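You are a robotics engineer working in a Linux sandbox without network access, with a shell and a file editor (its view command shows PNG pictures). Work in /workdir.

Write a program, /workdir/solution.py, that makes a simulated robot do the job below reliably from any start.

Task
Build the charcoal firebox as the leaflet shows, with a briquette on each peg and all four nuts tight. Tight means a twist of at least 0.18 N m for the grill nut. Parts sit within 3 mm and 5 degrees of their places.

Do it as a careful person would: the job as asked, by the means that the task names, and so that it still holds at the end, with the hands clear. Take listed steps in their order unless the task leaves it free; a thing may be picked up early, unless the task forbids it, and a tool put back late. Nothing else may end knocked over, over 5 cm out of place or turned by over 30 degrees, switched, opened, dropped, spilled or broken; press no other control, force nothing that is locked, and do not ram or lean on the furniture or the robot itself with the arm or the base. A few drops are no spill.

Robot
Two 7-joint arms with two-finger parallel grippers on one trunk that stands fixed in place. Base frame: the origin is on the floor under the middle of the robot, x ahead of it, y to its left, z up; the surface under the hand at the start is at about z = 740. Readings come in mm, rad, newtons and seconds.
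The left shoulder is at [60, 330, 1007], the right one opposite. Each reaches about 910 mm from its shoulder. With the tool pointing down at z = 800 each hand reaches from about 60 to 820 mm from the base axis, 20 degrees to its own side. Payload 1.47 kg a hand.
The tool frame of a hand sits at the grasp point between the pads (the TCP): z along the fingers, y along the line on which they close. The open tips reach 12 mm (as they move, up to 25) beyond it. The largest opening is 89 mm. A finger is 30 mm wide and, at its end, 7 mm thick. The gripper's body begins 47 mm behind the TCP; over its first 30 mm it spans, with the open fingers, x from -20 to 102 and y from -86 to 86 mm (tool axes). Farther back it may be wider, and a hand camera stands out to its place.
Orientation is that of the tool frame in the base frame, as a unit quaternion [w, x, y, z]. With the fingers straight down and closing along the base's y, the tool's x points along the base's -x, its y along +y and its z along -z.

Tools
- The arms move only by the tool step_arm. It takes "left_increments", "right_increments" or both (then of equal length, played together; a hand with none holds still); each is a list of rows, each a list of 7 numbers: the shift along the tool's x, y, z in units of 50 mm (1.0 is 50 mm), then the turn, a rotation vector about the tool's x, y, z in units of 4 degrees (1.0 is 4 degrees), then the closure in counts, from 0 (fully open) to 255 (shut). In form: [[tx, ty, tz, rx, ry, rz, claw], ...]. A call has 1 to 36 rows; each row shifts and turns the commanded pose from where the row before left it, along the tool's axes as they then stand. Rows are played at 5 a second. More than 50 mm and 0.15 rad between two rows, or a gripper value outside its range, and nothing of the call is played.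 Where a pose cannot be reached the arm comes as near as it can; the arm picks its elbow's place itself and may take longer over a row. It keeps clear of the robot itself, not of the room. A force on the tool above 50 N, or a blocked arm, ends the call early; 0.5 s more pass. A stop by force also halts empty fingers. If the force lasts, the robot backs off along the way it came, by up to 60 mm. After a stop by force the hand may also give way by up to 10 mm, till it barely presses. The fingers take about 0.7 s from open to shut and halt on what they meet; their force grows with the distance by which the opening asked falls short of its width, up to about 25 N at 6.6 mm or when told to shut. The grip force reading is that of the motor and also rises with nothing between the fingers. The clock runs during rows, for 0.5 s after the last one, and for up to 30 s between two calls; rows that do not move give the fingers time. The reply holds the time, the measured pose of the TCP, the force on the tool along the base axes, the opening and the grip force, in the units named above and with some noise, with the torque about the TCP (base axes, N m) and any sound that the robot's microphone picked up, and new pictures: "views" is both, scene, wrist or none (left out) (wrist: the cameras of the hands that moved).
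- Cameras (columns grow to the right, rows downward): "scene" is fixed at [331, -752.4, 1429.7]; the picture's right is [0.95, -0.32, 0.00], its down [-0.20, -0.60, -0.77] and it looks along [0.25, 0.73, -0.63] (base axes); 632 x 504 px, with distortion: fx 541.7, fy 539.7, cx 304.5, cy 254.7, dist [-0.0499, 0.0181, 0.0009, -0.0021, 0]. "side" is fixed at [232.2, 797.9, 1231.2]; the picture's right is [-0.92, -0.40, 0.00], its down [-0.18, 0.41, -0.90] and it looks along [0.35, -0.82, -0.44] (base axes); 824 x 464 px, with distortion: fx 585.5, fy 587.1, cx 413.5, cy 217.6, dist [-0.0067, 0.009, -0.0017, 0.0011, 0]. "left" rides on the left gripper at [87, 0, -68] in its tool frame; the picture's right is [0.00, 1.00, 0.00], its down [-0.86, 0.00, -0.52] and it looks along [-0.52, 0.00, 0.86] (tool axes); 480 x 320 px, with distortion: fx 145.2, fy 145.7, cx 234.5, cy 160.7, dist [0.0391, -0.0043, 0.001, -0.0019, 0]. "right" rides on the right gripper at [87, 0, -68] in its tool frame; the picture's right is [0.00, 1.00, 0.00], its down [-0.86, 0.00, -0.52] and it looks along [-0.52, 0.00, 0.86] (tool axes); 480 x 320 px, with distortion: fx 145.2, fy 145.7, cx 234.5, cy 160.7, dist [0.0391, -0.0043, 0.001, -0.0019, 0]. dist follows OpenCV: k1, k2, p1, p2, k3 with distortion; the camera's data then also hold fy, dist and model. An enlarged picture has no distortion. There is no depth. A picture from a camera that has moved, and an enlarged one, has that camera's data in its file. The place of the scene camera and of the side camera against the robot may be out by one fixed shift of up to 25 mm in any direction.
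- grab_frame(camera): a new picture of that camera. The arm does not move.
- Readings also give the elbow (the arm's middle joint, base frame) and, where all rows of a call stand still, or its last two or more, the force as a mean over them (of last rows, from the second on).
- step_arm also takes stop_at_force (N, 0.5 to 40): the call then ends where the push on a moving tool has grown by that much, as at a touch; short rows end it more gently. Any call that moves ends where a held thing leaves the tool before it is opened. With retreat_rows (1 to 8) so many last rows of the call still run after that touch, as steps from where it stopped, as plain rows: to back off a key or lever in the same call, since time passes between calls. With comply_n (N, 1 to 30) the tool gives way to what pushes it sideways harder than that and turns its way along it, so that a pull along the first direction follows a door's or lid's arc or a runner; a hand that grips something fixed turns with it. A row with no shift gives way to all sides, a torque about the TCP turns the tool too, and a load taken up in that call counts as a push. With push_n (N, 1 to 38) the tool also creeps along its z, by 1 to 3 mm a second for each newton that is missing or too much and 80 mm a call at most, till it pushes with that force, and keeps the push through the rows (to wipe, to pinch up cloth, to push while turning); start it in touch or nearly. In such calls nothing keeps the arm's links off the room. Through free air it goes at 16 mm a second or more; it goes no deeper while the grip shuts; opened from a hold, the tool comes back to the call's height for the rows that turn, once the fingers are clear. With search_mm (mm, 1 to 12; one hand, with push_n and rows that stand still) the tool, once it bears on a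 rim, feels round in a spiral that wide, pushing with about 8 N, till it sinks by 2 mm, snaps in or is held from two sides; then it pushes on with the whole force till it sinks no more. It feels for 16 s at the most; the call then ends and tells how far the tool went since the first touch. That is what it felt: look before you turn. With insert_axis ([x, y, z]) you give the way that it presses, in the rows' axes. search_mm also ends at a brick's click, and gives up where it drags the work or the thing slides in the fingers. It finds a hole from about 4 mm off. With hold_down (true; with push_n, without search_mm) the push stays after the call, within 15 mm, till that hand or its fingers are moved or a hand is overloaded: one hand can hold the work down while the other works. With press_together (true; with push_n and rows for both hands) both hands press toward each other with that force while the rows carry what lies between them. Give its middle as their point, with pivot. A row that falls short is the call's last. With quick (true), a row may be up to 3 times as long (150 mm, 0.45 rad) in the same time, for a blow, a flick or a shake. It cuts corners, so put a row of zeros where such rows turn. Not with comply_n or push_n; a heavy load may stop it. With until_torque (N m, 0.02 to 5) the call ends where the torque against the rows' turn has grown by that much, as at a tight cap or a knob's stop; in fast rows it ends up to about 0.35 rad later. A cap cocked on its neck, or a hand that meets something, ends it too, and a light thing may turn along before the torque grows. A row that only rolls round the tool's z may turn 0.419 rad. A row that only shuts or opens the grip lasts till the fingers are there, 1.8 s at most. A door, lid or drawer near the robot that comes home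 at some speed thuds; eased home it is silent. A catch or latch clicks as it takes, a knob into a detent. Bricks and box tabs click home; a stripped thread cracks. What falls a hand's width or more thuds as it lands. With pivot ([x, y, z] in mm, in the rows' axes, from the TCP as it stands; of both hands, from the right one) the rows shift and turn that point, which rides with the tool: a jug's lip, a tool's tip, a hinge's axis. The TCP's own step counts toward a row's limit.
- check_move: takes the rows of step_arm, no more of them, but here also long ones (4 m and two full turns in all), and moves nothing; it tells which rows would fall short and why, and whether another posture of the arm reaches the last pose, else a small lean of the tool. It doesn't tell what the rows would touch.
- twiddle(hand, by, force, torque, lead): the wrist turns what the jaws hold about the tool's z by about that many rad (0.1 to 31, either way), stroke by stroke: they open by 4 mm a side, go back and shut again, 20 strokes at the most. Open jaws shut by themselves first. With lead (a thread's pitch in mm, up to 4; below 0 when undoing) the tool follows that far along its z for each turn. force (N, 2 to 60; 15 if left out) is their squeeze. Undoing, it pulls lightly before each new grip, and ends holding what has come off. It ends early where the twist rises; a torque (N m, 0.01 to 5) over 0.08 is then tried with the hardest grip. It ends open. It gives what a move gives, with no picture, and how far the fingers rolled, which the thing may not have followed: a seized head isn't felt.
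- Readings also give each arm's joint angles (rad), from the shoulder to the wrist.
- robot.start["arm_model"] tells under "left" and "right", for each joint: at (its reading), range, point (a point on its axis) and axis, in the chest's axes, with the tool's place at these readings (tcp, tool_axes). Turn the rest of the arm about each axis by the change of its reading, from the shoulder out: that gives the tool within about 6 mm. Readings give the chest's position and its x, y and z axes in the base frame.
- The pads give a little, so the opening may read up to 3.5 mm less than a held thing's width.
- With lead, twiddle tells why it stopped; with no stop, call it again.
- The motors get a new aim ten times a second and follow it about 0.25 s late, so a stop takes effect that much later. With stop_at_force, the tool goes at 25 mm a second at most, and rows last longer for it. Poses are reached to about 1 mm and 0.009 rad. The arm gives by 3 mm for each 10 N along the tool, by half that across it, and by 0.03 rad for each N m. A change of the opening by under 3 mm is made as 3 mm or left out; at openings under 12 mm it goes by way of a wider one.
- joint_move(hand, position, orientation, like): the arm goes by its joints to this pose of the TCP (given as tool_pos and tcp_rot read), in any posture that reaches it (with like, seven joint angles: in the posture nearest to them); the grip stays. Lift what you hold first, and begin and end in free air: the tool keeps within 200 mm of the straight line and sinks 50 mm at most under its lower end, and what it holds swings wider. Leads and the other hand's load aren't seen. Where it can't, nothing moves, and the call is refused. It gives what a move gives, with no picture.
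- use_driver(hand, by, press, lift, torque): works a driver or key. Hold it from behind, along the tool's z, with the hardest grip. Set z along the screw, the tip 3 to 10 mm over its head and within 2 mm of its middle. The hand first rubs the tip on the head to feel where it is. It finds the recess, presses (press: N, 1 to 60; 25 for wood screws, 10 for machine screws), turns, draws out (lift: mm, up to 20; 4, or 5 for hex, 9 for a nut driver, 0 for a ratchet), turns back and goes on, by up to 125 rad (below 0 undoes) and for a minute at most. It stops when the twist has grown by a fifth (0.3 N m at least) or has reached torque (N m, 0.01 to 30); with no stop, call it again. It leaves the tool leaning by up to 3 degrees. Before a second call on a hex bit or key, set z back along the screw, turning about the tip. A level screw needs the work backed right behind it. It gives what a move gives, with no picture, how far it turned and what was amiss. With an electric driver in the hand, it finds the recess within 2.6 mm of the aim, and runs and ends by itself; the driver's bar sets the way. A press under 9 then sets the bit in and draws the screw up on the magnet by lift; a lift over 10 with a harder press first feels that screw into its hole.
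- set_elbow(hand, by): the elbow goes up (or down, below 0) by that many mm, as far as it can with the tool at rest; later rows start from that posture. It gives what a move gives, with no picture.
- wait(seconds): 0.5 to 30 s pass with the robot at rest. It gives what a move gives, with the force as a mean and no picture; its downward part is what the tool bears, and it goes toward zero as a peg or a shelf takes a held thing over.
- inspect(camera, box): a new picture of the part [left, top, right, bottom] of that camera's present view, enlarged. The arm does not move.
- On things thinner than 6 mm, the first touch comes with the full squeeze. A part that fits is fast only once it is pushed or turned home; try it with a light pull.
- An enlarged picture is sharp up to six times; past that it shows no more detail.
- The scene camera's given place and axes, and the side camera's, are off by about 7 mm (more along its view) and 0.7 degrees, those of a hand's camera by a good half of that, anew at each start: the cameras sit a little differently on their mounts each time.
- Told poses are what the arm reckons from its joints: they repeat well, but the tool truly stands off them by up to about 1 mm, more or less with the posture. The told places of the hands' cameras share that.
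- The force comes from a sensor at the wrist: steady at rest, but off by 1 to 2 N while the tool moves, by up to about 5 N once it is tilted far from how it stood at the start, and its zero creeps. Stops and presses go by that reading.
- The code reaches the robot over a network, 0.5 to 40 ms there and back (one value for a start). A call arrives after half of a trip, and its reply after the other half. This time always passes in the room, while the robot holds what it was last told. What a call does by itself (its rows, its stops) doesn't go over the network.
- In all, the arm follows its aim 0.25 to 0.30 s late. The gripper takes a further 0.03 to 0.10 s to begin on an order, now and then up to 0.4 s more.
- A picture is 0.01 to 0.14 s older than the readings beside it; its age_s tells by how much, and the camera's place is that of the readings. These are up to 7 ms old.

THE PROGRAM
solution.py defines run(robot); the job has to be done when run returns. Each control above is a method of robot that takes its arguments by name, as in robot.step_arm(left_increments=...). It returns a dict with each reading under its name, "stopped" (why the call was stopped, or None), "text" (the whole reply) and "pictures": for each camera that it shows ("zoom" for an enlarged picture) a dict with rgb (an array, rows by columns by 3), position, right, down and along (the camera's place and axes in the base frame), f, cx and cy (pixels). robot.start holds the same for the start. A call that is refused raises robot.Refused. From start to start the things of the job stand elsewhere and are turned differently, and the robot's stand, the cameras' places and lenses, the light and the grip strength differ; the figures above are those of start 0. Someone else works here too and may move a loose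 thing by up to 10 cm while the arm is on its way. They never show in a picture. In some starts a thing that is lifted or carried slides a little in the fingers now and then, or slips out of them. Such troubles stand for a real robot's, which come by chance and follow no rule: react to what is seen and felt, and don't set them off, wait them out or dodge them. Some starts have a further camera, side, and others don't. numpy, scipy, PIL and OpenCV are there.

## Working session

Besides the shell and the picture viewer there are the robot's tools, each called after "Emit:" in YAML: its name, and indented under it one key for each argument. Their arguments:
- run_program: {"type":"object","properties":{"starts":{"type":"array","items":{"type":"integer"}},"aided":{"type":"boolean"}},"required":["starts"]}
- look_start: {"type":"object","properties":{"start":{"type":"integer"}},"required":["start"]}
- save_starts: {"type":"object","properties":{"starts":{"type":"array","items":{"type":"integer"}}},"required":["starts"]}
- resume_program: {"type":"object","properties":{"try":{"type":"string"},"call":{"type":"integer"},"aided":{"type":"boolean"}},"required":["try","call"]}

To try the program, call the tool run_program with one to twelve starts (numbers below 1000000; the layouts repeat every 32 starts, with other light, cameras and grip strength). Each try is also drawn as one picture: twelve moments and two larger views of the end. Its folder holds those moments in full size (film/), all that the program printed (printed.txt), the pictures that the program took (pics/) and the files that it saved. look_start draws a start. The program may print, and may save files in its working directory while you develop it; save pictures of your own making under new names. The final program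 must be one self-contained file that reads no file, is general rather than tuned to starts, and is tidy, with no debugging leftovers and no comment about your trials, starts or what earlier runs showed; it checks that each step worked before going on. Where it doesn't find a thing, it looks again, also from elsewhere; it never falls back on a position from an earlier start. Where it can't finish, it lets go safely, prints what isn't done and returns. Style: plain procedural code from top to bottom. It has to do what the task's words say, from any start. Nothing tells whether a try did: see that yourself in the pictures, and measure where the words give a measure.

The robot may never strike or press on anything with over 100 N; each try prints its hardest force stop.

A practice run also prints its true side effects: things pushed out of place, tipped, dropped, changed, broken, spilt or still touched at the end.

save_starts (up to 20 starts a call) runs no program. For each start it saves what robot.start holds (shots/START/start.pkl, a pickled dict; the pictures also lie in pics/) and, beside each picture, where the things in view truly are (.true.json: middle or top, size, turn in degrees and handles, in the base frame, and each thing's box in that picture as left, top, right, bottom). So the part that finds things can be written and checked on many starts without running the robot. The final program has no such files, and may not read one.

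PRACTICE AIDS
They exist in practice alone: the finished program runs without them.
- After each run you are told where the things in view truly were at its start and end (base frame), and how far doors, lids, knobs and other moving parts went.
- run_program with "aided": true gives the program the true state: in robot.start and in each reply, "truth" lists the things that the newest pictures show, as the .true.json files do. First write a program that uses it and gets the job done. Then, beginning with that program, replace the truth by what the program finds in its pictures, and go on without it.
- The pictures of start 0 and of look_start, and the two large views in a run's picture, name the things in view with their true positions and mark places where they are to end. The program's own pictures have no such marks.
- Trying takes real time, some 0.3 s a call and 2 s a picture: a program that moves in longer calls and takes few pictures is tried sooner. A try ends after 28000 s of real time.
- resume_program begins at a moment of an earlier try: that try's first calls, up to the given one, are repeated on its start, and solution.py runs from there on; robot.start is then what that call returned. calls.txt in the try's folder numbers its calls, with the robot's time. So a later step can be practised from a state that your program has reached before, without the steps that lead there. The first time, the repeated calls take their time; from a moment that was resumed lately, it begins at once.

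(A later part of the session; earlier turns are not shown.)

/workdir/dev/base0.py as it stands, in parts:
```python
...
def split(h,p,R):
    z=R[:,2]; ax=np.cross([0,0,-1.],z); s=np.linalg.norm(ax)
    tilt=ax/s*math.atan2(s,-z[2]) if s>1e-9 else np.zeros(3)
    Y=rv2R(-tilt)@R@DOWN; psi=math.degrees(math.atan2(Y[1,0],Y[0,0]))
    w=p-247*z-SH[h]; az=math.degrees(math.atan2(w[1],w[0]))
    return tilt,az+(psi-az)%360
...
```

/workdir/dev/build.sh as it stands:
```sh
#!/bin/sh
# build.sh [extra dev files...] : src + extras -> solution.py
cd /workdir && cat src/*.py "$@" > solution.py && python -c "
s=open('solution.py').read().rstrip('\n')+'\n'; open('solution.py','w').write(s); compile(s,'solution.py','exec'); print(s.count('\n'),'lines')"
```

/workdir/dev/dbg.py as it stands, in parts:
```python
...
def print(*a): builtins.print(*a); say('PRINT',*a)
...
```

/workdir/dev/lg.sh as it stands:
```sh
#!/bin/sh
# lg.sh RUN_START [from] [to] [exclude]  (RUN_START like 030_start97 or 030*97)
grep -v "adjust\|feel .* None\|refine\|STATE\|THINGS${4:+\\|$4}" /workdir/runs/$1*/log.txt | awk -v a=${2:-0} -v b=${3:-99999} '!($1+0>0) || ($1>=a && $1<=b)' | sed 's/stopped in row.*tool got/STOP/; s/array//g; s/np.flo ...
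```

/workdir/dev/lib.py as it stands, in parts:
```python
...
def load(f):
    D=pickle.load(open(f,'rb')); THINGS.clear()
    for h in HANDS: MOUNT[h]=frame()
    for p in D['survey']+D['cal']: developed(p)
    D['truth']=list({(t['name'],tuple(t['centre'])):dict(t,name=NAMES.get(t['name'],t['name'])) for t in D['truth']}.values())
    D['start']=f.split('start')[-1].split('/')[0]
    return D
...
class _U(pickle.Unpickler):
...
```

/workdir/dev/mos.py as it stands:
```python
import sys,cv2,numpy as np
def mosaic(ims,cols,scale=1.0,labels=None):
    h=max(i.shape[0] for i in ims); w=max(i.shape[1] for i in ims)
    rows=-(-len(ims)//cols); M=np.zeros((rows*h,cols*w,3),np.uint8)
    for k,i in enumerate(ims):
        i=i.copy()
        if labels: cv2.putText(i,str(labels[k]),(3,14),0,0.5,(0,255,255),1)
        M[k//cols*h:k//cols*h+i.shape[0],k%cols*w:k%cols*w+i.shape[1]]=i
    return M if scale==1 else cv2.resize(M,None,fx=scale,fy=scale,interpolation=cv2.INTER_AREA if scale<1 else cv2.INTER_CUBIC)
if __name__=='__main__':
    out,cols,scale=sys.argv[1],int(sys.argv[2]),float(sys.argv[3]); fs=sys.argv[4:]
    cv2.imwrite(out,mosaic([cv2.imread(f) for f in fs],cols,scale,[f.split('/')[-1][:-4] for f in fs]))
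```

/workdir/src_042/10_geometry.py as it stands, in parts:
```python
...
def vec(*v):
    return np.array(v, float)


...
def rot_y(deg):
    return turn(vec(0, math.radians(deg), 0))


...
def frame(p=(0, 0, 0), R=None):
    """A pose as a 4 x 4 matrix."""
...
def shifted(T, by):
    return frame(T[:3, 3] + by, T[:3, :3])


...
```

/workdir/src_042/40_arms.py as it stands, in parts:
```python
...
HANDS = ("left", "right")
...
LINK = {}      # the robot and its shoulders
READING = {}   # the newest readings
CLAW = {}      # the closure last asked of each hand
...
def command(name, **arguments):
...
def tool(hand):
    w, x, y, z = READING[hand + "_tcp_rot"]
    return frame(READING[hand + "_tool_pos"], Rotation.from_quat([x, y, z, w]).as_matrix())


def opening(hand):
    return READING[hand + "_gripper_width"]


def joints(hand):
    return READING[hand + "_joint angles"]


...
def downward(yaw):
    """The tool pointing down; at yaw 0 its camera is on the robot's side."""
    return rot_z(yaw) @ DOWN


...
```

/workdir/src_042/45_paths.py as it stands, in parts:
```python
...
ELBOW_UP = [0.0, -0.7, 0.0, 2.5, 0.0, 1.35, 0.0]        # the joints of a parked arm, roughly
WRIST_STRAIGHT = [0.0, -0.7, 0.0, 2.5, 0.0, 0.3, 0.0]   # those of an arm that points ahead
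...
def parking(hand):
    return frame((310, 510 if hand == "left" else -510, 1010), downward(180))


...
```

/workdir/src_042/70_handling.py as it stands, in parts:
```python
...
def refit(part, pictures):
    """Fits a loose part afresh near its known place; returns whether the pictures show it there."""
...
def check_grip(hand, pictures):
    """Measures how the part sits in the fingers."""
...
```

```bash
cd /workdir && n=$(grep -m1 "fell short" runs/042_start131/log.txt | awk '{print $1}'); N=45 W=210 dev/lg.sh 042_start131 $((n-12)) $((n+32)) "there\|near\|room"
```

```text
 564 850.9 grip [-0.8 0.2 0.8] [-0. 1.6 0.3] 0.77
 566 854.8 reposture left [-1.897, 0.873, 2.002, 2.077, 2.368, -1.536, -2.812]
 567 854.8 reposture left [-1.897, 0.873, 2.002, 2.077, 2.368, -1.536, -2.812]
 568 854.8 reposture left [-1.897, 0.873, 2.002, 2.077, 2.368, -1.536, -2.812]
 569 856.9 TEXT left hand out of reach, approached as far as the arm can: row 6 (row 6: joint 6, 7 at its end (1 is at the shoulder); short by 31.0 mm and 0.07 rad)
 571 858.8 reposture left [-2.044, 0.616, 1.932, 2.04, 2.557, -1.379, -3.058]
 572 858.8 reposture left [-2.044, 0.616, 1.932, 2.04, 2.557, -1.379, -3.058]
 573 858.8 reposture left [-2.044, 0.616, 1.932, 2.04, 2.557, -1.379, -3.058]
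 574 860.7 TEXT left hand out of reach, approached as far as the arm can: row 6 (row 6: joint 6, 7 at its end (1 is at the shoulder); short by 31.0 mm and 0.07 rad)
 574 860.7 off goal left [577.2 405.3 853.5] tilt 36.6 yaw -179.7 [483.3 440. 905.6] tilt 23.7 yaw -179.6 [-0.49, 0.927, 0.611, 1.117, 2.669, -1.651, -3.054]
 574 860.7 PRINT Trying again, as the left hand fell short of its goal.
 575 860.7 grip [ 1.5 -0.1 6.7] [ 0.3 -0.6 -0. ] 0.74
 577 862.9 reposture left [-2.035, 0.618, 1.923, 2.032, 2.557, -1.386, -3.061]
 578 862.9 reposture left [-2.035, 0.618, 1.923, 2.032, 2.557, -1.386, -3.061]
 579 862.9 reposture left [-2.035, 0.618, 1.923, 2.032, 2.557, -1.386, -3.061]
 580 864.8 TEXT left hand out of reach, approached as far as the arm can: row 6 (row 6: joint 6, 7 at its end (1 is at the shoulder); short by 35.0 mm and 0.07 rad)
 582 866.5 reposture left [-2.037, 0.618, 1.925, 2.033, 2.557, -1.386, -3.063]
 583 866.5 reposture left [-2.037, 0.618, 1.925, 2.033, 2.557, -1.386, -3.063]
 584 866.5 reposture left [-2.037, 0.618, 1.925, 2.033, 2.557, -1.386, -3.063]
 585 868.6 TEXT left hand out of reach, approached as far as the arm can: row 6 (row 6: joint 6, 7 at its end (1 is at the shoulder); short by 35.0 mm and 0.07 rad)
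 585 868.6 off goal left [579.8 405.3 859.9] tilt 36.0 yaw -179.6 [483.9 442.5 912.8] tilt 22.8 yaw -179.9 [-0.506, 0.915, 0.628, 1.117, 2.665, -1.655, -3.061]
 585 868.6 PRINT Trying again, as the left hand fell short of its goal.
 586 868.6 grip [1.2 0.2 3.4] [ 0.1 -3.2 0. ] 0.73
 588 870.7 reposture left [-2.019, 0.649, 1.939, 2.042, 2.531, -1.403, -3.023]
 589 870.7 reposture left [-2.019, 0.649, 1.939, 2.042, 2.531, -1.403, -3.023]
 590 870.7 reposture left [-2.019, 0.649, 1.939, 2.042, 2.531, -1.403, -3.023]
 591 872.6 TEXT left hand out of reach, approached as far as the arm can: row 6 (row 6: joint 6, 7 at its end (1 is at the shoulder); short by 25.0 mm and 0.052 rad)
 593 874.4 reposture left [-2.011, 0.653, 1.927, 2.035, 2.531, -1.407, -3.025]
 594 874.4 reposture left [-2.011, 0.653, 1.927, 2.035, 2.531, -1.407, -3.025]
 595 874.4 reposture left [-2.011, 0.653, 1.927, 2.035, 2.531, -1.407, -3.025]
 596 877.1 TEXT left hand out of reach, approached as far as the arm can: row 6 (row 6: joint 6, 7 at its end (1 is at the shoulder); short by 25.0 mm and 0.052 rad)
 596 877.1 off goal left [580.2 405.5 863.7] tilt 32.8 yaw -179.5 [491.5 439.3 911.1] tilt 21.9 yaw -179.9 [-0.487, 0.93, 0.623, 1.08, 2.663, -1.653, -3.06]
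 596 877.1 PRINT Trying again, as the left hand fell short of its goal.
 597 877.1 grip [0.1 0.1 0.4] [-0.1 -0.2 0.1] 0.73
 599 879.1 reposture left [-2.025, 0.649, 1.937, 2.044, 2.534, -1.4, -3.023]
 600 879.1 reposture left [-2.025, 0.649, 1.937, 2.044, 2.534, -1.4, -3.023]
 601 879.1 reposture left [-2.025, 0.649, 1.937, 2.044, 2.534, -1.4, -3.023]
 602 881.0 TEXT left hand out of reach, approached as far as the arm can: row 6 (row 6: joint 6, 7 at its end (1 is at the shoulder); short by 21.0 mm and 0.035 rad)
 604 883.6 reposture left [-2.011, 0.651, 1.932, 2.037, 2.532, -1.405, -3.016]
 605 883.6 reposture left [-2.011, 0.651, 1.932, 2.037, 2.532, -1.405, -3.016]
 606 883.6 reposture left [-2.011, 0.651, 1.932, 2.037, 2.532, -1.405, -3.016]
```

```bash
cd /workdir && f=$(ls shots/*/pics/*scene*.true.json | head -1); python -c "
import json,sys
d=json.load(open('$f')); print(str(d)[:700])"; grep -h " seat " runs/042_*/log.txt | awk '{n=$4; if($5+0==0){n=$4"_"$5; d=$7; a=$8} else {d=$6; a=$7}; s[n]=s[n]" "d; t[n]=t[n]" "a} END{for(i in s) print i": "s[i]"\n   ang:"t[i]}' | cut -c1-330; N=14 W=210 dev/lg.sh 042_start131 540 566 "there\|near\|room\|feel"
```

```text
{'time_s': 0.0, 'things': [{'name': 'cast iron hearth', 'centre': [638.0, 14.0, 755.0], 'size': [150.0, 150.0, 30.0], 'yaw': 178.0, 'tilt': 0, 'foot_top_z': [740.0, 770.0], 'box': [280, 217, 378, 287]}, {'name': 'corner post', 'centre': [580.0, 155.0, 810.0], 'size': [18.0, 18.0, 120.0], 'yaw': -90.0, 'tilt': 0, 'foot_top_z': [750.0, 870.0], 'box': [269, 168, 282, 215]}, {'name': 'corner post', 'centre': [642.0, 155.0, 810.0], 'size': [18.0, 18.0, 120.0], 'yaw': -90.0, 'tilt': 0, 'foot_top_z': [750.0, 870.0], 'box': [299, 163, 310, 209]}, {'name': 'corner post', 'centre': [704.0, 155.0, 810.0], 'size': [18.0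, 18.0, 120.0], 'yaw': -90.0, 'tilt': 0, 'foot_top_z': [750.0, 870.0], 'box': [327, 1
front_panel:  0.7 0.8 1.1 0.3 0.9 0.9 0.6 0.9 1.0 0.5 0.9 0.6
   ang: 0.5 0.1 0.5 0.5 0.1 0.4 0.2 0.4 0.5 0.5 1.1 0.4
nut:  1.0 0.8 1.4 0.4 0.7 1.9 1.1 0.8 0.7 0.2 0.8 0.6 0.6 1.3 0.8 1.2 0.9 1.2 0.6 1.3 0.8 1.8 0.6 0.7 0.7 1.1 0.7 1.3 0.5 1.7 1.0 1.4 1.6 2.5 0.8 1.4 1.0 0.5 1.4 0.9 0.8 1.4 1.1 0.5 0.9 0.4 2.1 0.8
   ang: 0.3 0.3 0.4 0.9 0.3 1.0 0.8 0.2 0.5 0.5 0.7 0.7 1.1 1.1 1.0 0.9 0.4 0.8 0.7 0.5 0.2 0.7 0.6 0.9 0.4 0.2 0.3 0.7 0.6 0.1 0.2 0.5 0.8 1.3 0.6 0.5 1.1 1.0 0.6 0.6 0.7 0.7 0.4 1.1 0.3 0.4 0.5 1.0
side_panel:  0.5 1.3 0.8 0.3 0.6 0.5 0.9 0.2 1.5 0.6 0.7 0.6 1.1 0.9 0.8 0.9 1.1 1.4 1.1 0.8 0.4 0.6 0.8 1.0 1.2 0.4 0.6 0.6 0.2 0.5 0.4 1.4 0.8 0.9 0.6 0.9
   ang: 0.3 1.0 0.7 0.1 0.5 0.3 0.4 0.4 0.3 1.3 0.2 0.8 0.3 0.3 0.3 0.4 0.5 0.4 0.5 0.3 0.4 0.2 0.3 0.5 1.5 0.5 0.3 0.2 0.8 0.5 0.4 0.6 0.6 0.4 0.4 0.2
grill:  1.1 1.0 0.6 0.8 1.2 0.7 1.7 0.9 1.2 0.8 1.0 0.6
   ang: 0.3 0.1 0.2 0.3 0.3 0.2 0.2 0.4 0.6 0.0 0.2 0.3
post:  0.7 0.6 0.9 0.4 0.6 0.5 0.8 0.4 0.6 0.5 0.4 0.5 0.1 0.5 0.2 0.5 0.6 0.7 0.5 0.2 0.6 0.4 0.3 0.5 0.3 0.4 0.2 0.3 0.4 0.7 0.3 0.7 0.5 0.5 0.4 0.8 0.5 0.4 0.3 0.2 0.8 0.5 0.4 0.6 0.5 0.3 0.7 0.5
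   ang: 0.5 0.4 0.1 0.2 0.3 0.6 0.2 0.3 0.1 0.2 0.5 0.3 0.2 0.2 0.3 0.1 0.1 0.3 0.2 0.5 0.1 0.1 0.5 0.3 0.2 0.5 0.3 0.3 0.1 0.5 0.2 0.4 0.1 0.3 0.2 0.3 0.2 0.3 0.3 0.3 0.2 0.2 0.2 0.3 0.4 0.1 0.3 0.2
briquette:  1.2 2.0 1.4 2.2 2.6 1.8 1.6 2.1 0.4 0.8 1.1 0.9 1.2 1.2 0.9 0.4 1.7 2.3 1.8 1.2 1.1 1.9 1.8 0.8 1.1 1.1 1.3 1.0 2.1 1.0 1.1 1.5 3.9 4.7 2.5 3.5 4.2 3.2 3.7 3.2 3.9 3.3 2.2 2.4 3.2 4.2 1.8 0.7 1.3 1.5 1.5 1.9 1.7 1.2 0.8 2.1 1.5 1.6 2.0
   ang: 1.2 0.5 1.0 1.6 0.5 0.3 0.9 0.6 1.8 0.2 0.8 0.5 1.0 1.6 0.4 1.3 0.6 0.7 0.6 1.0 1.0 0.8 1.4 0.3 0.6 0.7 0.9 0.8 0.6 0.7 0.6 0.6 0.4 0.5 0.7 1.1 1.1 0.6 0.5 1.4 1.3 0.4 0.5 0.7 0.3 0.3 0.2 0.8 0.6 0.4 0.8 1.1 0.6 1.0 1.0 0.7 1.1 0.9 0.9
grate:  1.0 1.7 0.3 0.3 0.9 0.8 0.7 1.0 1.1 0.5 1.2 1.0
   ang: 0.4 0.3 0.1 0.3 0.3 0.2 0.5 0.2 0.3 0.2 0.2 0.4
ash_pan:  0.7 0.9 0.6 0.6 0.4 1.3 1.0 0.7 0.6 1.0 1.2 0.8
   ang: 0.3 0.1 0.2 0.1 0.1 0.1 0.1 0.1 0.2 0.1 0.2 0.2
slide:  1.3 1.6 1.6 2.3 1.4 1.6 1.2 0.9 0.2 2.0 0.5 1.7 0.2 1.4 2.4 2.8 1.4 2.5 0.7 1.4 1.3 1.9 1.3 1.5 2.4
   ang: 1.1 1.1 3.3 0.7 2.3 0.5 0.7 2.2 1.3 0.8 1.3 0.5 1.0 0.8 2.4 0.9 2.4 1.0 2.4 1.2 1.0 3.0 0.7 2.1 1.0
 540 804.7 grip [0.1 0.1 0.1] [ 0.4 -0.6 0. ] 0.64
 540 804.7 build [0.49 0.03] 0.63 [0.77, 0.73, 0.64] [-0. 0.1 0.1] [([0.2, 0.5, 0.1]), ([-0.6, 0.1, -0. ])]
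 542 810.4 peck [0. 0.] 0.0 -6.7
 544 817.0 short 0.4
 548 819.1 build [0.39 0.18] 0.61 [0.63] [ 0. 0. -0.1] []
 548 819.1 seat front panel 0.63 0.6 0.4
 548 819.1 STEP 14 slide
 552 831.7 refit slide [0.69, 0.69, 0.69, 0.69, 0.69] [-0.6 0. 0.9] [563.2 360.8 749.2] tilt 64.9 yaw -64.7
 552 831.7 plan slide left 33.6 78.0 [526.7 343.6 775.7] tilt 29.9 yaw -154.8 slide's stand [583.9 405.1 795.5] tilt 35.0 yaw -179.9
 556 841.2 last look 0.78 [0.6 0. ]
 561 847.8 shut 64.0 64
 564 850.9 grip [-0.8 0.2 0.8] [-0. 1.6 0.3] 0.77
 566 854.8 reposture left [-1.897, 0.873, 2.002, 2.077, 2.368, -1.536, -2.812]
```

```bash
cd /workdir && for s in 120 128 129 130; do echo "== $s"; grep "STEP\| build \| seat \|peck" runs/042_start$s/log.txt | awk '/STEP 0 /,/STEP 6 /' | sed 's/array//g; s/  */ /g; s/build \[[^]]*\] \([0-9.]*\) \(\[[^]]*\]\) \[[^]]*\]/B \1 \2/; s/^ *[0-9]* [0-9.]* //' | tr '\n' '|' | sed 's/STEP/\nSTEP/g' | cut -c1-420; echo; done; grep -n "joint_move" runs/042_start131/calls.txt | sed -n 1,6p | cut -c1-260
```

```text
== 120

STEP 0 ash pan|B 0.64 [] []|B 0.64 [] []|B 0.69 [0.66] []|peck [0. 0.] 0.0 -4.2|B 0.66 [0.71] []|seat ash pan 0.71 0.7 0.3|
STEP 1 grate|B 0.67 [0.74, 0.71] [([-0.5, 0.3, -0.3])]|peck [0. 0.] 0.0 -6.9|B 0.64 [0.68] []|seat grate 0.68 1.0 0.4|
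STEP 2 briquette|B 0.68 [0.68, 0.53] [([-0.5, -0.8, 0.1])]|peck [0. 0.] 0.0 -6.3|B 0.68 [0.5] []|seat briquette 0.5 1.2 1.2|
STEP 3 briquette|B 0.67 [0.69, 0.57] [([-0.4, -0.9, 0. ])]|peck [0. 0.] 0.0 -6.8|B 0.67 [0.55] []|seat briquette 0.55 2.0 0.5|
STEP 4 briquette|B 0.64 [0.7, 0.52] [([-0.5, -1.1, 0.1])]|peck [0. 0.] 0.0 -7.6|B 0.66 [0.51] []|seat briquette 0.51 1.4 1.0|
STEP 5 briquette|B 0.62 [0.62, 0.61] [([-0.4, -1. , -0. ])]|peck [0. 0.] 0.0 -7.6|B 0.59 [0.57] []|seat briquette 0.57 2.2 1.6|
STEP 6 post|

== 128

STEP 0 ash pan|B 0.61 [] []|B 0.59 [] []|B 0.61 [0.62] []|peck [0. 0.] 0.0 -4.0|B 0.55 [0.61] []|seat ash pan 0.61 0.6 0.2|
STEP 1 grate|B 0.55 [0.65, 0.55] [([-0.6, 0.4, -0.2])]|peck [0. 0.] 0.0 -6.9|B 0.57 [0.55] []|seat grate 0.55 1.1 0.3|
STEP 2 briquette|B 0.48 [0.49, 0.42] [([-1.3, 2.6, 0.2])]|peck [0. 0.] 0.0 -7.1|B 0.46 [0.42] []|seat briquette 0.42 3.9 0.4|B 0.5 [0.51] []|seat briquette 0.51 4.7 0.5|B 0.47 [0.6, 0.51] [([-1.4, 2. , 0.4])]|peck [0. 0.] 0.0 -6.7|B 0.51 [0.42] []|seat briquette 0.42 2.5 0.7|
STEP 3 briquette|B 0.49 [0.53, 0.48] [([-1. , 2.1, -0.6])]|peck [0. 0.] 0.0 -6.9|B 0.38 [0.33] []|seat briquette 0.33 3.5 1.1|B 0.47 [0.45] []|seat briquette 0.45 4.2 1.1|B 0.5 [0.54, 0.45] [([-1.4, 2.3, -0.6])]|peck [0. 0.] 0.0 -7.7|B 0.52 [0.4] []|seat briquette 0.4 3.2 0.6|B 0.48 [0.45] []|seat briquette 0.45 3.7 0.5|B 0.52 [0.55, 0.47] [([-1.3, 2.3, -0.6])]|peck [0. 0.] 0.0 -6.4|B 0.48 [0.39] []|seat briquette 0.
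STEP 4 briquette|B 0.43 [0.52, 0.46] [([-1.5, 1.6, 0.1])]|peck [0. 0.] 0.0 -6.2|B 0.58 [0.46] []|seat briquette 0.46 2.4 0.7|
STEP 5 briquette|B 0.51 [0.57, 0.45] [([-1.9, 1.9, 0.1])]|peck [0. 0.] 0.0 -6.9|B 0.36 [0.34] []|seat briquette 0.34 3.2 0.3|B 0.43 [0.36] []|seat briquette 0.36 4.2 0.3|B 0.47 [0.56, 0.47] [([-1.7, 1.4, -0. ])]|peck [0. 0.] 0.0 -6.7|B 0.48 [0.49] []|seat briquette 0.49 1.8 0.2|
STEP 6 post|

== 129

STEP 0 ash pan|B 0.63 [] []|B 0.66 [0.65] []|peck [0. 0.] 0.0 -4.0|B 0.64 [0.66] []|seat ash pan 0.66 1.0 0.1|
STEP 1 grate|B 0.63 [0.74, 0.56] [([0.1, 0.8, 0. ])]|peck [0. 0.] 0.0 -6.8|B 0.6 [0.56] []|seat grate 0.56 0.5 0.2|
STEP 2 briquette|B 0.63 [0.66, 0.51] [([-0.1, 0.5, 0.1])]|peck [0. 0.] 0.0 -6.7|B 0.66 [0.51] []|seat briquette 0.51 0.7 0.8|
STEP 3 briquette|B 0.61 [0.58, 0.49] [([-0.1, 0.6, 0.1])]|peck [0. 0.] 0.0 -7.7|B 0.61 [0.45] []|seat briquette 0.45 1.3 0.6|
STEP 4 briquette|B 0.62 [0.67, 0.47] [([-0.1, 0.5, 0.2])]|peck [0. 0.] 0.0 -7.7|B 0.63 [0.46] []|seat briquette 0.46 1.5 0.4|
STEP 5 briquette|B 0.6 [0.58, 0.51] [([-0. , 0.6, 0. ])]|peck [0. 0.] 0.0 -6.9|B 0.54 [0.53] []|seat briquette 0.53 1.5 0.8|
STEP 6 post|

== 130

STEP 0 ash pan|B 0.65 [] []|B 0.61 [] []|B 0.59 [] []|B 0.63 [0.35] []|peck [0. 0.] 0.0 -5.9|B 0.61 [0.65] []|seat ash pan 0.65 1.2 0.2|
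STEP 1 grate|B 0.62 [0.67, 0.61] [([-0.8, 0.6, 0.2])]|peck [0. 0.] 0.0 -6.5|B 0.61 [0.62] []|seat grate 0.62 1.2 0.2|
STEP 2 briquette|B 0.64 [0.65, 0.49] [([-1. , 0.7, 0.3])]|peck [0. 0.] 0.0 -7.2|B 0.64 [0.48] []|seat briquette 0.48 1.9 1.1|
STEP 3 briquette|B 0.6 [0.62, 0.51] [([-1. , 0.6, 0.1])]|peck [0. 0.] 0.0 -7.5|B 0.61 [0.48] []|seat briquette 0.48 1.7 0.6|
STEP 4 briquette|B 0.62 [0.67, 0.46] [([-1. , 0.5, 0.3])]|peck [0. 0.] 0.0 -6.5|B 0.64 [0.48] []|seat briquette 0.48 1.2 1.0|
STEP 5 briquette|B 0.6 [0.59, 0.51] [([-1. , 0.7, 0. ])]|peck [0. 0.] 0.0 -7.6|B 0.59 [0.55] []|seat briquette 0.55 0.8 1.0|
STEP 6 post|

588:588 902.2 s joint_move
682:682 1030.8 s joint_move
845:845 1621.8 s joint_move
```

```bash
cd /workdir && grep "reposture" runs/042_*/log.txt runs/041_*/log.txt runs/035_*/log.txt | sed 's/runs.//; s/.log.txt//; s/  */ /g' | awk '{k=$1" "$3; if(k!=p) print; p=k}' | cut -c1-130 | head -40; N=22 W=200 dev/lg.sh 042_start131 606 640 "there\|near\|room\|feel\|reposture"
```

```text
042_start120: 18 29.5 reposture left [-0.124, -0.642, -0.393, 2.44, -0.243, 1.314, -0.379]
042_start121: 18 27.0 reposture left [-0.131, -0.644, -0.391, 2.44, -0.236, 1.314, -0.387]
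042_start121: 538 833.0 reposture left [-0.126, -0.644, -0.394, 2.438, -0.241, 1.316, -0.386]
042_start121: 583 901.3 reposture left [-0.124, -0.648, -0.396, 2.442, -0.243, 1.314, -0.386]
042_start122: 34 78.2 reposture left [-0.129, -0.644, -0.391, 2.44, -0.239, 1.314, -0.384]
042_start122: 114 184.2 reposture right [-2.695, 0.902, 2.381, 2.403, -0.571, 1.497, -0.037]
042_start122: 135 221.1 reposture right [-0.126, -0.642, -0.393, 2.44, -0.239, 1.314, -0.389]
042_start122: 622 970.1 reposture left [-0.126, -0.644, -0.396, 2.438, -0.239, 1.314, -0.391]
042_start122: 628 987.9 reposture left [-0.124, -0.641, -0.396, 2.436, -0.237, 1.318, -0.387]
042_start122: 662 1043.6 reposture left [-0.127, -0.646, -0.391, 2.442, -0.239, 1.312, -0.387]
042_start123: 126 196.6 reposture right [-0.127, -0.644, -0.393, 2.438, -0.239, 1.318, -0.384]
042_start123: 496 746.9 reposture left [-0.127, -0.642, -0.393, 2.436, -0.239, 1.318, -0.386]
042_start123: 553 822.9 reposture left [-0.126, -0.642, -0.394, 2.44, -0.241, 1.314, -0.387]
042_start123: 557 831.4 reposture left [-0.147, -0.635, -0.379, 2.438, -0.23, 1.312, -0.398]
042_start123: 716 1416.0 reposture left [-0.127, -0.644, -0.394, 2.44, -0.239, 1.314, -0.387]
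042_start123: 770 1679.2 reposture left [-0.126, -0.644, -0.394, 2.438, -0.239, 1.314, -0.386]
042_start124: 162 247.8 reposture right [-0.127, -0.646, -0.393, 2.442, -0.243, 1.312, -0.384]
042_start124: 281 439.8 reposture left [-0.127, -0.641, -0.393, 2.436, -0.237, 1.314, -0.386]
042_start124: 597 904.9 reposture left [-0.122, -0.642, -0.396, 2.436, -0.244, 1.318, -0.384]
042_start124: 702 1066.7 reposture right [-0.124, -0.644, -0.393, 2.442, -0.243, 1.312, -0.386]
042_start124: 802 1556.2 reposture left [-0.122, -0.641, -0.396, 2.435, -0.239, 1.316, -0.389]
042_start125: 556 828.2 reposture left [-0.122, -0.639, -0.396, 2.436, -0.241, 1.318, -0.386]
042_start125: 670 1162.2 reposture left [-0.126, -0.641, -0.396, 2.435, -0.239, 1.319, -0.387]
042_start126: 34 79.5 reposture left [-0.126, -0.644, -0.394, 2.44, -0.239, 1.312, -0.387]
042_start126: 132 208.8 reposture right [-0.127, -0.641, -0.393, 2.438, -0.241, 1.316, -0.382]
042_start126: 580 851.1 reposture left [-0.127, -0.641, -0.393, 2.436, -0.237, 1.316, -0.384]
042_start126: 694 1179.9 reposture left [-0.124, -0.644, -0.394, 2.438, -0.241, 1.316, -0.384]
042_start126: 747 1443.8 reposture left [-0.126, -0.644, -0.394, 2.44, -0.237, 1.314, -0.386]
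042_start127: 18 26.1 reposture left [-0.131, -0.644, -0.389, 2.44, -0.239, 1.314, -0.384]
042_start127: 701 1024.6 reposture left [-0.11, -0.646, -0.408, 2.436, -0.244, 1.318, -0.382]
042_start127: 752 1099.9 reposture left [-0.127, -0.646, -0.393, 2.442, -0.239, 1.311, -0.387]
042_start127: 875 1616.2 reposture left [-0.127, -0.644, -0.389, 2.44, -0.243, 1.312, -0.384]
042_start128: 847 1283.8 reposture left [-0.126, -0.646, -0.393, 2.44, -0.241, 1.314, -0.384]
042_start128: 851 1292.4 reposture left [-0.124, -0.644, -0.396, 2.438, -0.239, 1.316, -0.387]
042_start128: 886 1350.8 reposture right [-0.129, -0.642, -0.393, 2.438, -0.237, 1.316, -0.389]
042_start129: 22 33.0 reposture left [-0.131, -0.639, -0.391, 2.436, -0.237, 1.316, -0.384]
042_start129: 139 219.8 reposture right [-0.129, -0.648, -0.389, 2.443, -0.241, 1.312, -0.382]
042_start129: 420 606.5 reposture right [-0.126, -0.646, -0.391, 2.442, -0.243, 1.312, -0.382]
042_start130: 61 104.3 reposture left [-0.129, -0.642, -0.389, 2.44, -0.241, 1.316, -0.382]
042_start130: 731 1107.5 reposture left [-0.129, -0.644, -0.391, 2.44, -0.241, 1.314, -0.384]
 607 885.5 TEXT left hand out of reach, approached as far as the arm can: row 6 (row 6: joint 6, 7 at its end (1 is at the shoulder); short by 21.0 mm and 0.035 rad)
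 607 885.5 off goal left [580.3 405.6 864.2] tilt 32.6 yaw -179.5 [494. 436.5 908.9] tilt 21.7 yaw -179.5 [-0.468, 0.932, 0.6, 1.072, 2.674, -1.648, -3.058]
 607 885.5 PRINT Trying again, as the left hand fell short of its goal.
 616 908.9 refit slide [0.19, 0.19, 0.23, 0.18, 0.76] [-13.1 -0.2 -24.2] [492.5 437.5 749.4] tilt 77.1 yaw -89.6
 616 908.9 plan slide left 46.8 78.0 [445.8 437.2 768.6] tilt 42.1 yaw -179.6 slide's stand [585.3 405.1 797.6] tilt 35.0 yaw -179.9
 620 917.6 last look 0.77 [0.6 0. ]
 624 923.4 shut 64.0 64
 627 926.5 grip [-1.1 0.4 0.3] [-0.2 1.7 -0.2] 0.75
 630 933.9 TEXT right hand out of reach, approached as far as the arm can: row 1
 630 933.9 elbow right [0.485, -0.438, 0.562, 2.41, -0.485, 0.602, 2.662]
 633 936.2 grip [0.3 0. 0.1] [ 0.3 -1.1 0.2] 0.73
 633 936.2 build [0.95 0.07] 0.68 [0.72] [-0.1 -0.7 0.6] []
 637 941.5 peck [0. 0.] 0.0 0.3
```

```bash
cd /workdir; N=30 W=200 dev/lg.sh 042_start127 531 600 "there\|near\|room\|feel"; grep -c . runs/042_start127/log.txt
```

```text
 531 821.5 refit slide [0.71, 0.7, 0.71, 0.7, 0.71] [ 0. -0.3 -0.3] [ 378.1 -183.6 741.4] tilt 64.9 yaw -135.4
 531 821.5 plan slide left 33.0 78.0 [ 349.8 -154.9 767.9] tilt 29.9 yaw 134.6 slide's stand [583.8 355.8 795.5] tilt 35.0 yaw 180.0
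 533 826.7 TEXT left hand out of reach, approached as far as the arm can: row 1
 533 826.7 elbow left [0.063, 1.63, 1.571, 2.438, -2.421, 1.983, 3.054]
 534 828.5 TEXT left hand out of reach, approached as far as the arm can: row 6 (row 6: the arm would meet the robot's body; short by 36.0 mm and 0.052 rad)
 537 832.6 last look 0.71 [0.2 0. ]
 543 840.0 shut 64.0 64
 546 843.1 grip [-1.4 0.1 0.4] [-0.1 2.4 0.1] 0.7
 547 845.2 TEXT left hand out of reach, approached as far as the arm can: row 1
 547 845.2 elbow left [0.412, 0.442, 0.581, 2.159, -1.326, 0.29, 1.323]
 550 853.5 TEXT right hand out of reach, approached as far as the arm can: row 1
 550 853.5 elbow right [-0.253, -0.618, -0.295, 2.438, -0.175, 1.306, -0.452]
 553 857.6 grip [ 0.5 -0.2 -0.1] [ 0.1 -1.4 0.2] 0.71
 553 857.6 build [0.46 0.11] 0.68 [0.72] [-0. -0.3 0.3] []
 558 863.2 peck [0. 0.] 0.0 3.3
 565 869.1 peck [0. 0.6] 0.0 3.5
 572 875.0 peck [ 0. -0.6] 0.0 3.6
 577 879.5 peck [0. 0.] 0.9 3.3
 582 883.9 peck [0. 0.] -0.9 3.3
 586 887.5 peck [0. 1.2] 0.0 3.1
 591 891.5 peck [ 0. -1.2] 0.0 3.2
 598 897.7 peck [0. 1.9] 0.0 3.2
1328
```

```bash
cd /workdir && awk '$1>=550 && $1<=566' runs/042_start127/log.txt | grep -v refine | sed 's/stopped in row.*tool got/STOP/; s/  */ /g' | cut -c1-170 | head -24; awk '$1>=600 && $1<=693' runs/042_start127/log.txt | grep "peck\|grip\|build\|board\|room" | sed 's/  */ /g' | cut -c1-110 | tr '\n' '|'; ls runs/042_start127/v055*
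```

```text
 550 853.5 TEXT right hand out of reach, approached as far as the arm can: row 1
 550 853.5 elbow right [-0.253, -0.618, -0.295, 2.438, -0.175, 1.306, -0.452]
 553 857.6 grip [ 0.5 -0.2 -0.1] [ 0.1 -1.4 0.2] 0.71
 553 857.6 build [0.46 0.11] 0.68 [0.72] [-0. -0.3 0.3] []
 553 857.6 room 6.6 41
 553 857.6 adjust [ 8.61 -0.8 -18.78] 8.76 [ 0.17 -1.84 0.23]
 554 859.6 feel left None [-0.1 -0.2 -0.1] [-0.7 -0.3 -0.3]
 554 859.6 adjust [0.23 0.36 0.07] 0.37 [ 0.2 -0.13 -0.02]
 555 860.4 feel left None [0.3 0.5 0. ] [-0.6 -0.3 0.4]
 555 860.4 adjust [-0.27 -0.54 -0.03] 0.54 [ 0.2 -0.13 -0.02]
 556 861.1 feel left None [0.5 0.5 0.3] [1.8 0.8 0.1]
 556 861.1 adjust [-0.47 -0.54 -0.33] 0.54 [ 0.2 -0.13 -0.02]
 557 861.9 feel left None [0.1 0.2 0.3] [1.9 1.1 0.5]
 557 861.9 adjust [-0.16 -0.34 -0.32] 0.35 [ 0.06 -0.03 -0.1 ]
 558 863.2 feel left STOP [-0.1 -0.2 10. ] [1.2 0.9 0.9]
 558 863.2 peck [0. 0.] 0.0 3.3
 559 863.9 adjust [ 0.54 -0.05 -0.32] 0.62 [ 0.17 -0.03 -0.13]
 560 864.7 feel left None [-0.1 -0.6 0.4] [-0.1 1.9 3. ]
 560 864.7 adjust [ 0.14 0.56 -0.42] 0.56 [ 0.06 -0.03 -0.1 ]
 561 865.4 feel left None [-0. -0.4 0.3] [-0.2 1. 3.1]
 561 865.4 adjust [ 0.13 0.66 -0.33] 0.66 [ 0.31 -0.13 -0.06]
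 562 866.2 feel left None [-0. -0.7 0.3] [-0.1 0.5 3.5]
 562 866.2 adjust [ 0.15 0.66 -0.35] 0.67 [ 0.2 -0.28 -0.02]
 563 867.0 feel left None [ 0.2 -0.7 0.4] [-0.6 -1.2 5.2]
 605 903.6 peck [ 0. -1.9] 0.0 3.2| 607 905.3 room 6.6 41| 613 917.0 grip [ 9. 0.2 17. ] [-0.1 3.2 -0.3] 0.75| 613 917.0 build [3.7 0.42] 0.69 [0.75] [-0.1 -0.3 0.3] []| 613 917.0 room 24.8 26| 620 925.5 peck [0. 0.] 0.0 0.2| 623 928.8 peck [0. 0.6] 0.0 0.1| 626 932.1 peck [ 0. -0.6] 0.0 0.1| 633 938.6 peck [0. 0.] 0.9 0.0| 638 943.3 peck [0. 0.] -0.9 0.0| 641 946.6 peck [0. 1.2] 0.0 0.1| 648 953.1 peck [ 0. -1.2] 0.0 0.1| 654 958.8 peck [0. 1.9] 0.0 0.1| 657 962.0 peck [ 0. -1.9] 0.0 0.3| 663 969.6 board rack 0.69 [2.5 0.4]| 663 969.6 room 24.8 29| 669 982.2 grip [-0.4 0.1 -0.1] [ 0.1 -0. 0. ] 0.78| 669 982.2 build [3.06 0.44] 0.67 [0.76] [-0.1 -0.4 0.4] []| 669 982.2 room 24.4 26| 676 990.2 peck [0. 0.] 0.0 -0.2| 680 994.3 peck [0. 0.6] 0.0 0.1| 687 1001.2 peck [ 0. -0.6] 0.0 -6.5| 693 1006.1 build [0.76 0.04] 0.68 [0.66] [0.2 0.1 0.4] []|runs/042_start127/v0553_build.jpg
runs/042_start127/v0553_grip.jpg
```

```bash
cd /workdir && sed -n 560,570p runs/042_start131/calls.txt; cat > dev/t22.py <<'E'

def run(robot):
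    chest = vec(*robot.start["chest position"])
    LINK.update(robot=robot, left=chest + (60, 330, 0), right=chest + (60, -330, 0))
    READING.update(robot.start); CLAW.update(left=255.0, right=0.0)
    h='left'; print(joints(h), opening(h), tool(h)[:3,3])
    def jm(T,like):
        try:
            command("joint_move", hand=h, position=T[:3, 3].tolist(), like=like, orientation=np.roll(Rotation.from_matrix(T[:3, :3]).as_quat(), 1).tolist())
            print('ok',joints(h),opening(h)); return True
        except Trouble as t: print(str(t)[:330]); return False
    jm(parking(h),ELBOW_UP)
    j=list(joints(h))
    jm(frame(LINK[h] + (454, 0, 196), rot_y(-60) @ downward(180)), WRIST_STRAIGHT)
    jm(shifted(parking(h),vec(120,-100,100)),ELBOW_UP)
    jm(parking(h),ELBOW_UP)
E
dev/build.sh dev/t22.py
```

```text
560 846.1 s step_arm
561 847.8 s step_arm
562 850.0 s step_arm
563 850.9 s step_arm
564 850.9 s inspect
565 854.8 s step_arm
566 856.9 s step_arm
567 858.8 s step_arm
568 860.7 s step_arm
569 860.7 s inspect
570 862.9 s step_arm
2346 lines
```

Emit:
resume_program:
  try: "042_start131"
  call: 565

```text
start 131: the program ran to its end; ended at 855 s after 4 calls; force stops 0; side effects: fb damper is still touched; picture: runs/043_start131/film.png
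truly, at the start (base frame, mm): cast iron hearth middle [626.0, 120.0, 755.0], turned -83.0 degrees; corner post middle [580.0, 255.0, 810.0], turned -90.0 degrees; corner post middle [642.0, 255.0, 810.0], turned -90.0 degrees; corner post middle [704.0, 255.0, 810.0], turned -90.0 degrees; corner post middle [766.0, 255.0, 810.0], turned -90.0 degrees; side panel middle [671.0, 405.0, 792.0], turned -90.0 degrees; side panel middle [719.0, 405.0, 792.0], turned -90.0 degrees; side panel middle [767.0, 405.0, 792.0], turned -90.0 degrees; front panel middle [621.0, 405.0, 792.0], turned -90.0 degrees; draft slide middle [540.0, 350.0, 752.0], turned -65.0 degrees; ash pan middle [520.0, -41.0, 756.0], turned 173.0 degrees; fire grate middle [476.0, -178.0, 763.0], turned 150.0 degrees; hex briquette middle [576.0, -200.0, 768.0], turned 89.0 degrees; hex briquette middle [653.0, -238.0, 768.0], turned 34.0 degrees; hex briquette middle [699.0, -310.0, 764.0], turned 178.0 degrees; hex briquette middle [735.0, -211.0, 768.0], turned -67.0 degrees
truly, at the end (base frame, mm): cast iron hearth middle [561.0, 117.0, 755.0], turned -81.0 degrees; corner post middle [630.0, 67.0, 812.0], turned -81.0 degrees; corner post middle [612.0, 185.0, 812.0], turned -81.0 degrees; corner post middle [511.0, 49.0, 812.0], turned -81.0 degrees; corner post middle [493.0, 168.0, 812.0], turned -82.0 degrees; side panel middle [622.0, 125.0, 810.0], turned 98.0 degrees; side panel middle [571.0, 57.0, 810.0], turned -171.0 degrees; side panel middle [554.0, 177.0, 810.0], turned -172.0 degrees; front panel middle [500.0, 107.0, 810.0], turned -81.0 degrees; draft slide middle [311.0, 510.0, 982.0], turned -90.0 degrees; ash pan middle [562.0, 117.0, 774.0], turned -171.0 degrees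; fire grate middle [562.0, 117.0, 793.0], turned -171.0 degrees; hex briquette middle [592.0, 96.0, 806.0], turned 158.0 degrees; hex briquette middle [584.0, 146.0, 806.0], turned 99.0 degrees; hex briquette middle [542.0, 89.0, 806.0], turned -141.0 degrees; hex briquette middle [534.0, 137.0, 806.0], turned 38.0 degrees
[-1.897, 0.873, 2.002, 2.077, 2.368, -1.536, -2.812] 64.0 [ 309.7  510.5 1009.5]
a call was refused: it found no way there; nothing moved
a call was refused: it found no way there; nothing moved
a call was refused: it found no way there; nothing moved
a call was refused: it found no way there; nothing moved
```

```bash
cd /workdir && N=8 W=200 dev/lg.sh 042_start131 608 615 "there\|near\|room\|feel"; python - <<'E'
s=open('dev/t22.py').read()
s=s[:s.index("    jm(parking(h),ELBOW_UP)")]+'''
    P=parking(h); j=list(joints(h))
    print(robot.start.get("arm_model",{}).get("left") if 0 else "")
    S=frame(LINK[h] + (454, 0, 196), rot_y(-60) @ downward(180))
    for name,T,like in (("same",P,j),("flipwrist",P,[-0.12,-0.64,-0.39,2.44,2.9,-1.31,2.76]),("flipwrist2",P,[-0.12,-0.64,-0.39,2.44,2.9,-1.31,-3.0]),
                        ("wrist only",P,j[:4]+[j[4]-3.14,-j[5],j[6]+3.14]),("straight same",S,j)):
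        print(name); jm(T,like)
    command("set_elbow",hand=h,by=300.0); print('elbow',joints(h))
    jm(P,ELBOW_UP)
    jm(S,WRIST_STRAIGHT)
    jm(P,ELBOW_UP)
'''
open('dev/t22.py','w').write(s)
E
dev/build.sh dev/t22.py
```

```text
 612 902.2 reposture left [-0.126, -0.642, -0.394, 2.44, -0.239, 1.312, -0.384]
2352 lines
```

Emit:
resume_program:
  try: "042_start131"
  call: 565

```text
start 131: the program ran to its end; ended at 859 s after 9 calls; force stops 0; side effects: fb damper is still touched; picture: runs/044_start131/film.png
truly, at the start (base frame, mm): cast iron hearth middle [626.0, 120.0, 755.0], turned -83.0 degrees; corner post middle [580.0, 255.0, 810.0], turned -90.0 degrees; corner post middle [642.0, 255.0, 810.0], turned -90.0 degrees; corner post middle [704.0, 255.0, 810.0], turned -90.0 degrees; corner post middle [766.0, 255.0, 810.0], turned -90.0 degrees; side panel middle [671.0, 405.0, 792.0], turned -90.0 degrees; side panel middle [719.0, 405.0, 792.0], turned -90.0 degrees; side panel middle [767.0, 405.0, 792.0], turned -90.0 degrees; front panel middle [621.0, 405.0, 792.0], turned -90.0 degrees; draft slide middle [540.0, 350.0, 752.0], turned -65.0 degrees; ash pan middle [520.0, -41.0, 756.0], turned 173.0 degrees; fire grate middle [476.0, -178.0, 763.0], turned 150.0 degrees; hex briquette middle [576.0, -200.0, 768.0], turned 89.0 degrees; hex briquette middle [653.0, -238.0, 768.0], turned 34.0 degrees; hex briquette middle [699.0, -310.0, 764.0], turned 178.0 degrees; hex briquette middle [735.0, -211.0, 768.0], turned -67.0 degrees
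truly, at the end (base frame, mm): cast iron hearth middle [561.0, 117.0, 755.0], turned -81.0 degrees; corner post middle [630.0, 67.0, 812.0], turned -81.0 degrees; corner post middle [612.0, 185.0, 812.0], turned -81.0 degrees; corner post middle [511.0, 49.0, 812.0], turned -81.0 degrees; corner post middle [493.0, 168.0, 812.0], turned -82.0 degrees; side panel middle [622.0, 125.0, 810.0], turned 98.0 degrees; side panel middle [571.0, 57.0, 810.0], turned -171.0 degrees; side panel middle [554.0, 177.0, 810.0], turned -172.0 degrees; front panel middle [500.0, 107.0, 810.0], turned -81.0 degrees; draft slide middle [539.0, 330.0, 1190.0], turned -90.0 degrees; ash pan middle [562.0, 117.0, 774.0], turned -171.0 degrees; fire grate middle [562.0, 117.0, 793.0], turned -171.0 degrees; hex briquette middle [592.0, 96.0, 806.0], turned 158.0 degrees; hex briquette middle [584.0, 146.0, 806.0], turned 99.0 degrees; hex briquette middle [542.0, 89.0, 806.0], turned -141.0 degrees; hex briquette middle [534.0, 137.0, 806.0], turned 38.0 degrees
[-1.897, 0.873, 2.002, 2.077, 2.368, -1.536, -2.812] 64.0 [ 309.7  510.5 1009.5]

same
ok [-1.881, 0.901, 2.011, 2.079, 2.353, -1.557, -2.789] 64.0
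flipwrist
a call was refused: it found no way there; nothing moved
flipwrist2
a call was refused: it found no way there; nothing moved
wrist only
a call was refused: it found no way there; nothing moved
straight same
ok [-1.906, 0.606, 2.531, 2.032, 2.002, -0.88, -2.161] 64.0
elbow [-2.793, 0.396, 2.964, 1.918, 2.789, -0.592, -2.815]
a call was refused: it found no way there; nothing moved
a call was refused: it found no way there; nothing moved
a call was refused: it found no way there; nothing moved
```

```bash
cd /workdir/dev && cat > e14.py <<'E'
from lib import *
def rd(f): return _U(open(f,'rb')).load()
import lib; _U=lib._U
for s in (131,127,122,128):
    print('==',s); last={}
    for f in sorted(glob.glob('/workdir/runs/042_start%d/case_*refit.pkl'%s)+glob.glob('/workdir/runs/042_start%d/case_*check_grip.pkl'%s)):
        D=rd(f); R=D['READING']
        for h in HANDS:
            j=R[h+'_joint angles']
            if (j[5]<0.1 or abs(j[4])>1.5 or abs(j[2])>1.2) and last.get(h)!=j: print(f.split('case_')[1][:12],h,np.round(j,1),[p['name'] for k,p in D['HELD'].items() if k==h],np.round(R[h+'_tool_pos']))
            last[h]=j
E
python e14.py | sed 's/  */ /g' | head -50
```

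```text
== 131
0169_refit.p right [-0.7 0.2 1.3 2.4 -1.2 0.8 1.4] [] [ 488. -168. 852.]
0445_check_g right [-0.7 -0.8 1.3 2.2 1. 0.5 1.9] [] [ 460. 52. 1046.]
0461_refit.p right [-0.7 -0.8 1.3 2.2 1. 0.5 1.9] [] [ 460. 52. 1046.]
0552_refit.p left [ 0.4 -0.2 -0.5 3. 0.1 -0.3 -2. ] [] [460. 373. 861.]
0564_check_g left [ 0.3 0.3 -0.1 2.2 2.2 -0.4 -1.6] ['slide'] [526. 343. 825.]
0575_check_g left [-0.5 0.9 0.6 1.1 2.7 -1.7 -3.1] ['slide'] [483. 440. 906.]
0586_check_g left [-0.5 0.9 0.6 1.1 2.7 -1.7 -3.1] ['slide'] [484. 442. 913.]
0597_check_g left [-0.5 0.9 0.6 1.1 2.7 -1.7 -3.1] ['slide'] [492. 439. 911.]
0616_refit.p left [-0.5 -0.5 0.3 3. -0.7 -0.1 2.8] [] [420. 385. 884.]
0627_check_g left [-1.4 0.2 0.9 3. -0.4 -0.6 -0.2] ['slide'] [445. 437. 818.]
0703_refit.p left [ 1.7 0.3 -1.4 2.9 0.7 -0.4 1.6] [] [487. 340. 862.]
0770_refit.p left [-0.1 -0.9 -1.4 3.1 -0.5 0.5 -0.7] [] [281. 470. 817.]
0866_refit.p left [ 0.4 -0.6 -1.4 2.9 -0.2 0.1 -0.2] [] [363. 527. 826.]
== 127
0531_refit.p left [ 0.1 1.6 1.6 2.4 -2.4 2. 3.1] [] [ 248. -144. 825.]
0546_check_g left [-0.2 1.6 1.6 2.2 -2. 1.4 1.2] ['slide'] [ 350. -155. 818.]
0698_refit.p left [-1.1 -0.6 1.5 2.9 0. -0.2 2.3] [] [483. 288. 863.]
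0738_refit.p left [-0.5 -0.8 1.6 2.3 0. 0.8 2.3] [] [323. -31. 904.]
0872_refit.p left [ 0.7 -0.6 -1.4 2.9 -0.2 0.2 -0.4] [] [395. 423. 824.]
== 122
0098_refit.p right [-0.7 -0.5 1.2 2.8 0.1 0.2 -0.2] [] [ 447. -206. 865.]
0109_check_g right [-1.9 -0.4 2.1 2.2 0.5 0.8 -0.2] ['briquette'] [ 525. -208. 842.]
0120_check_g right [-2.1 -0.8 2.6 1.2 0.4 1.2 -0.5] ['briquette'] [544. 125. 880.]
0402_check_g right [-0.5 -0.7 1.3 2.2 0.4 0.5 2. ] [] [ 418. 97. 1055.]
0417_refit.p right [-0.5 -0.7 1.3 2.2 0.4 0.5 2. ] [] [ 418. 96. 1055.]
0624_refit.p left [ 1.4 -2. -1.7 3.1 -2.7 2.4 3.1] [] [366. 415. 828.]
0638_check_g left [-1.8 -0.3 1.1 2.9 -1. -0.3 1. ] ['slide'] [385. 509. 816.]
0659_refit.p left [-1.5 -0.4 1.5 2.9 -0.2 -0.5 2.1] [] [486. 391. 863.]
== 128
0835_check_g left [-0.4 0.3 0.4 2.3 -2.7 0.2 2.7] ['slide'] [577. 306. 834.]
0924_refit.p right [ 0. -0.5 1.2 2.9 0. 0.1 0. ] [] [280. -44. 831.]
0970_refit.p left [ 0.8 -0.5 -1.3 2.8 0.3 0.2 -0.7] [] [418. 415. 830.]
1017_refit.p left [ 0.8 -0.4 -1.3 2.8 0.5 0.1 -0.3] [] [436. 469. 831.]
```

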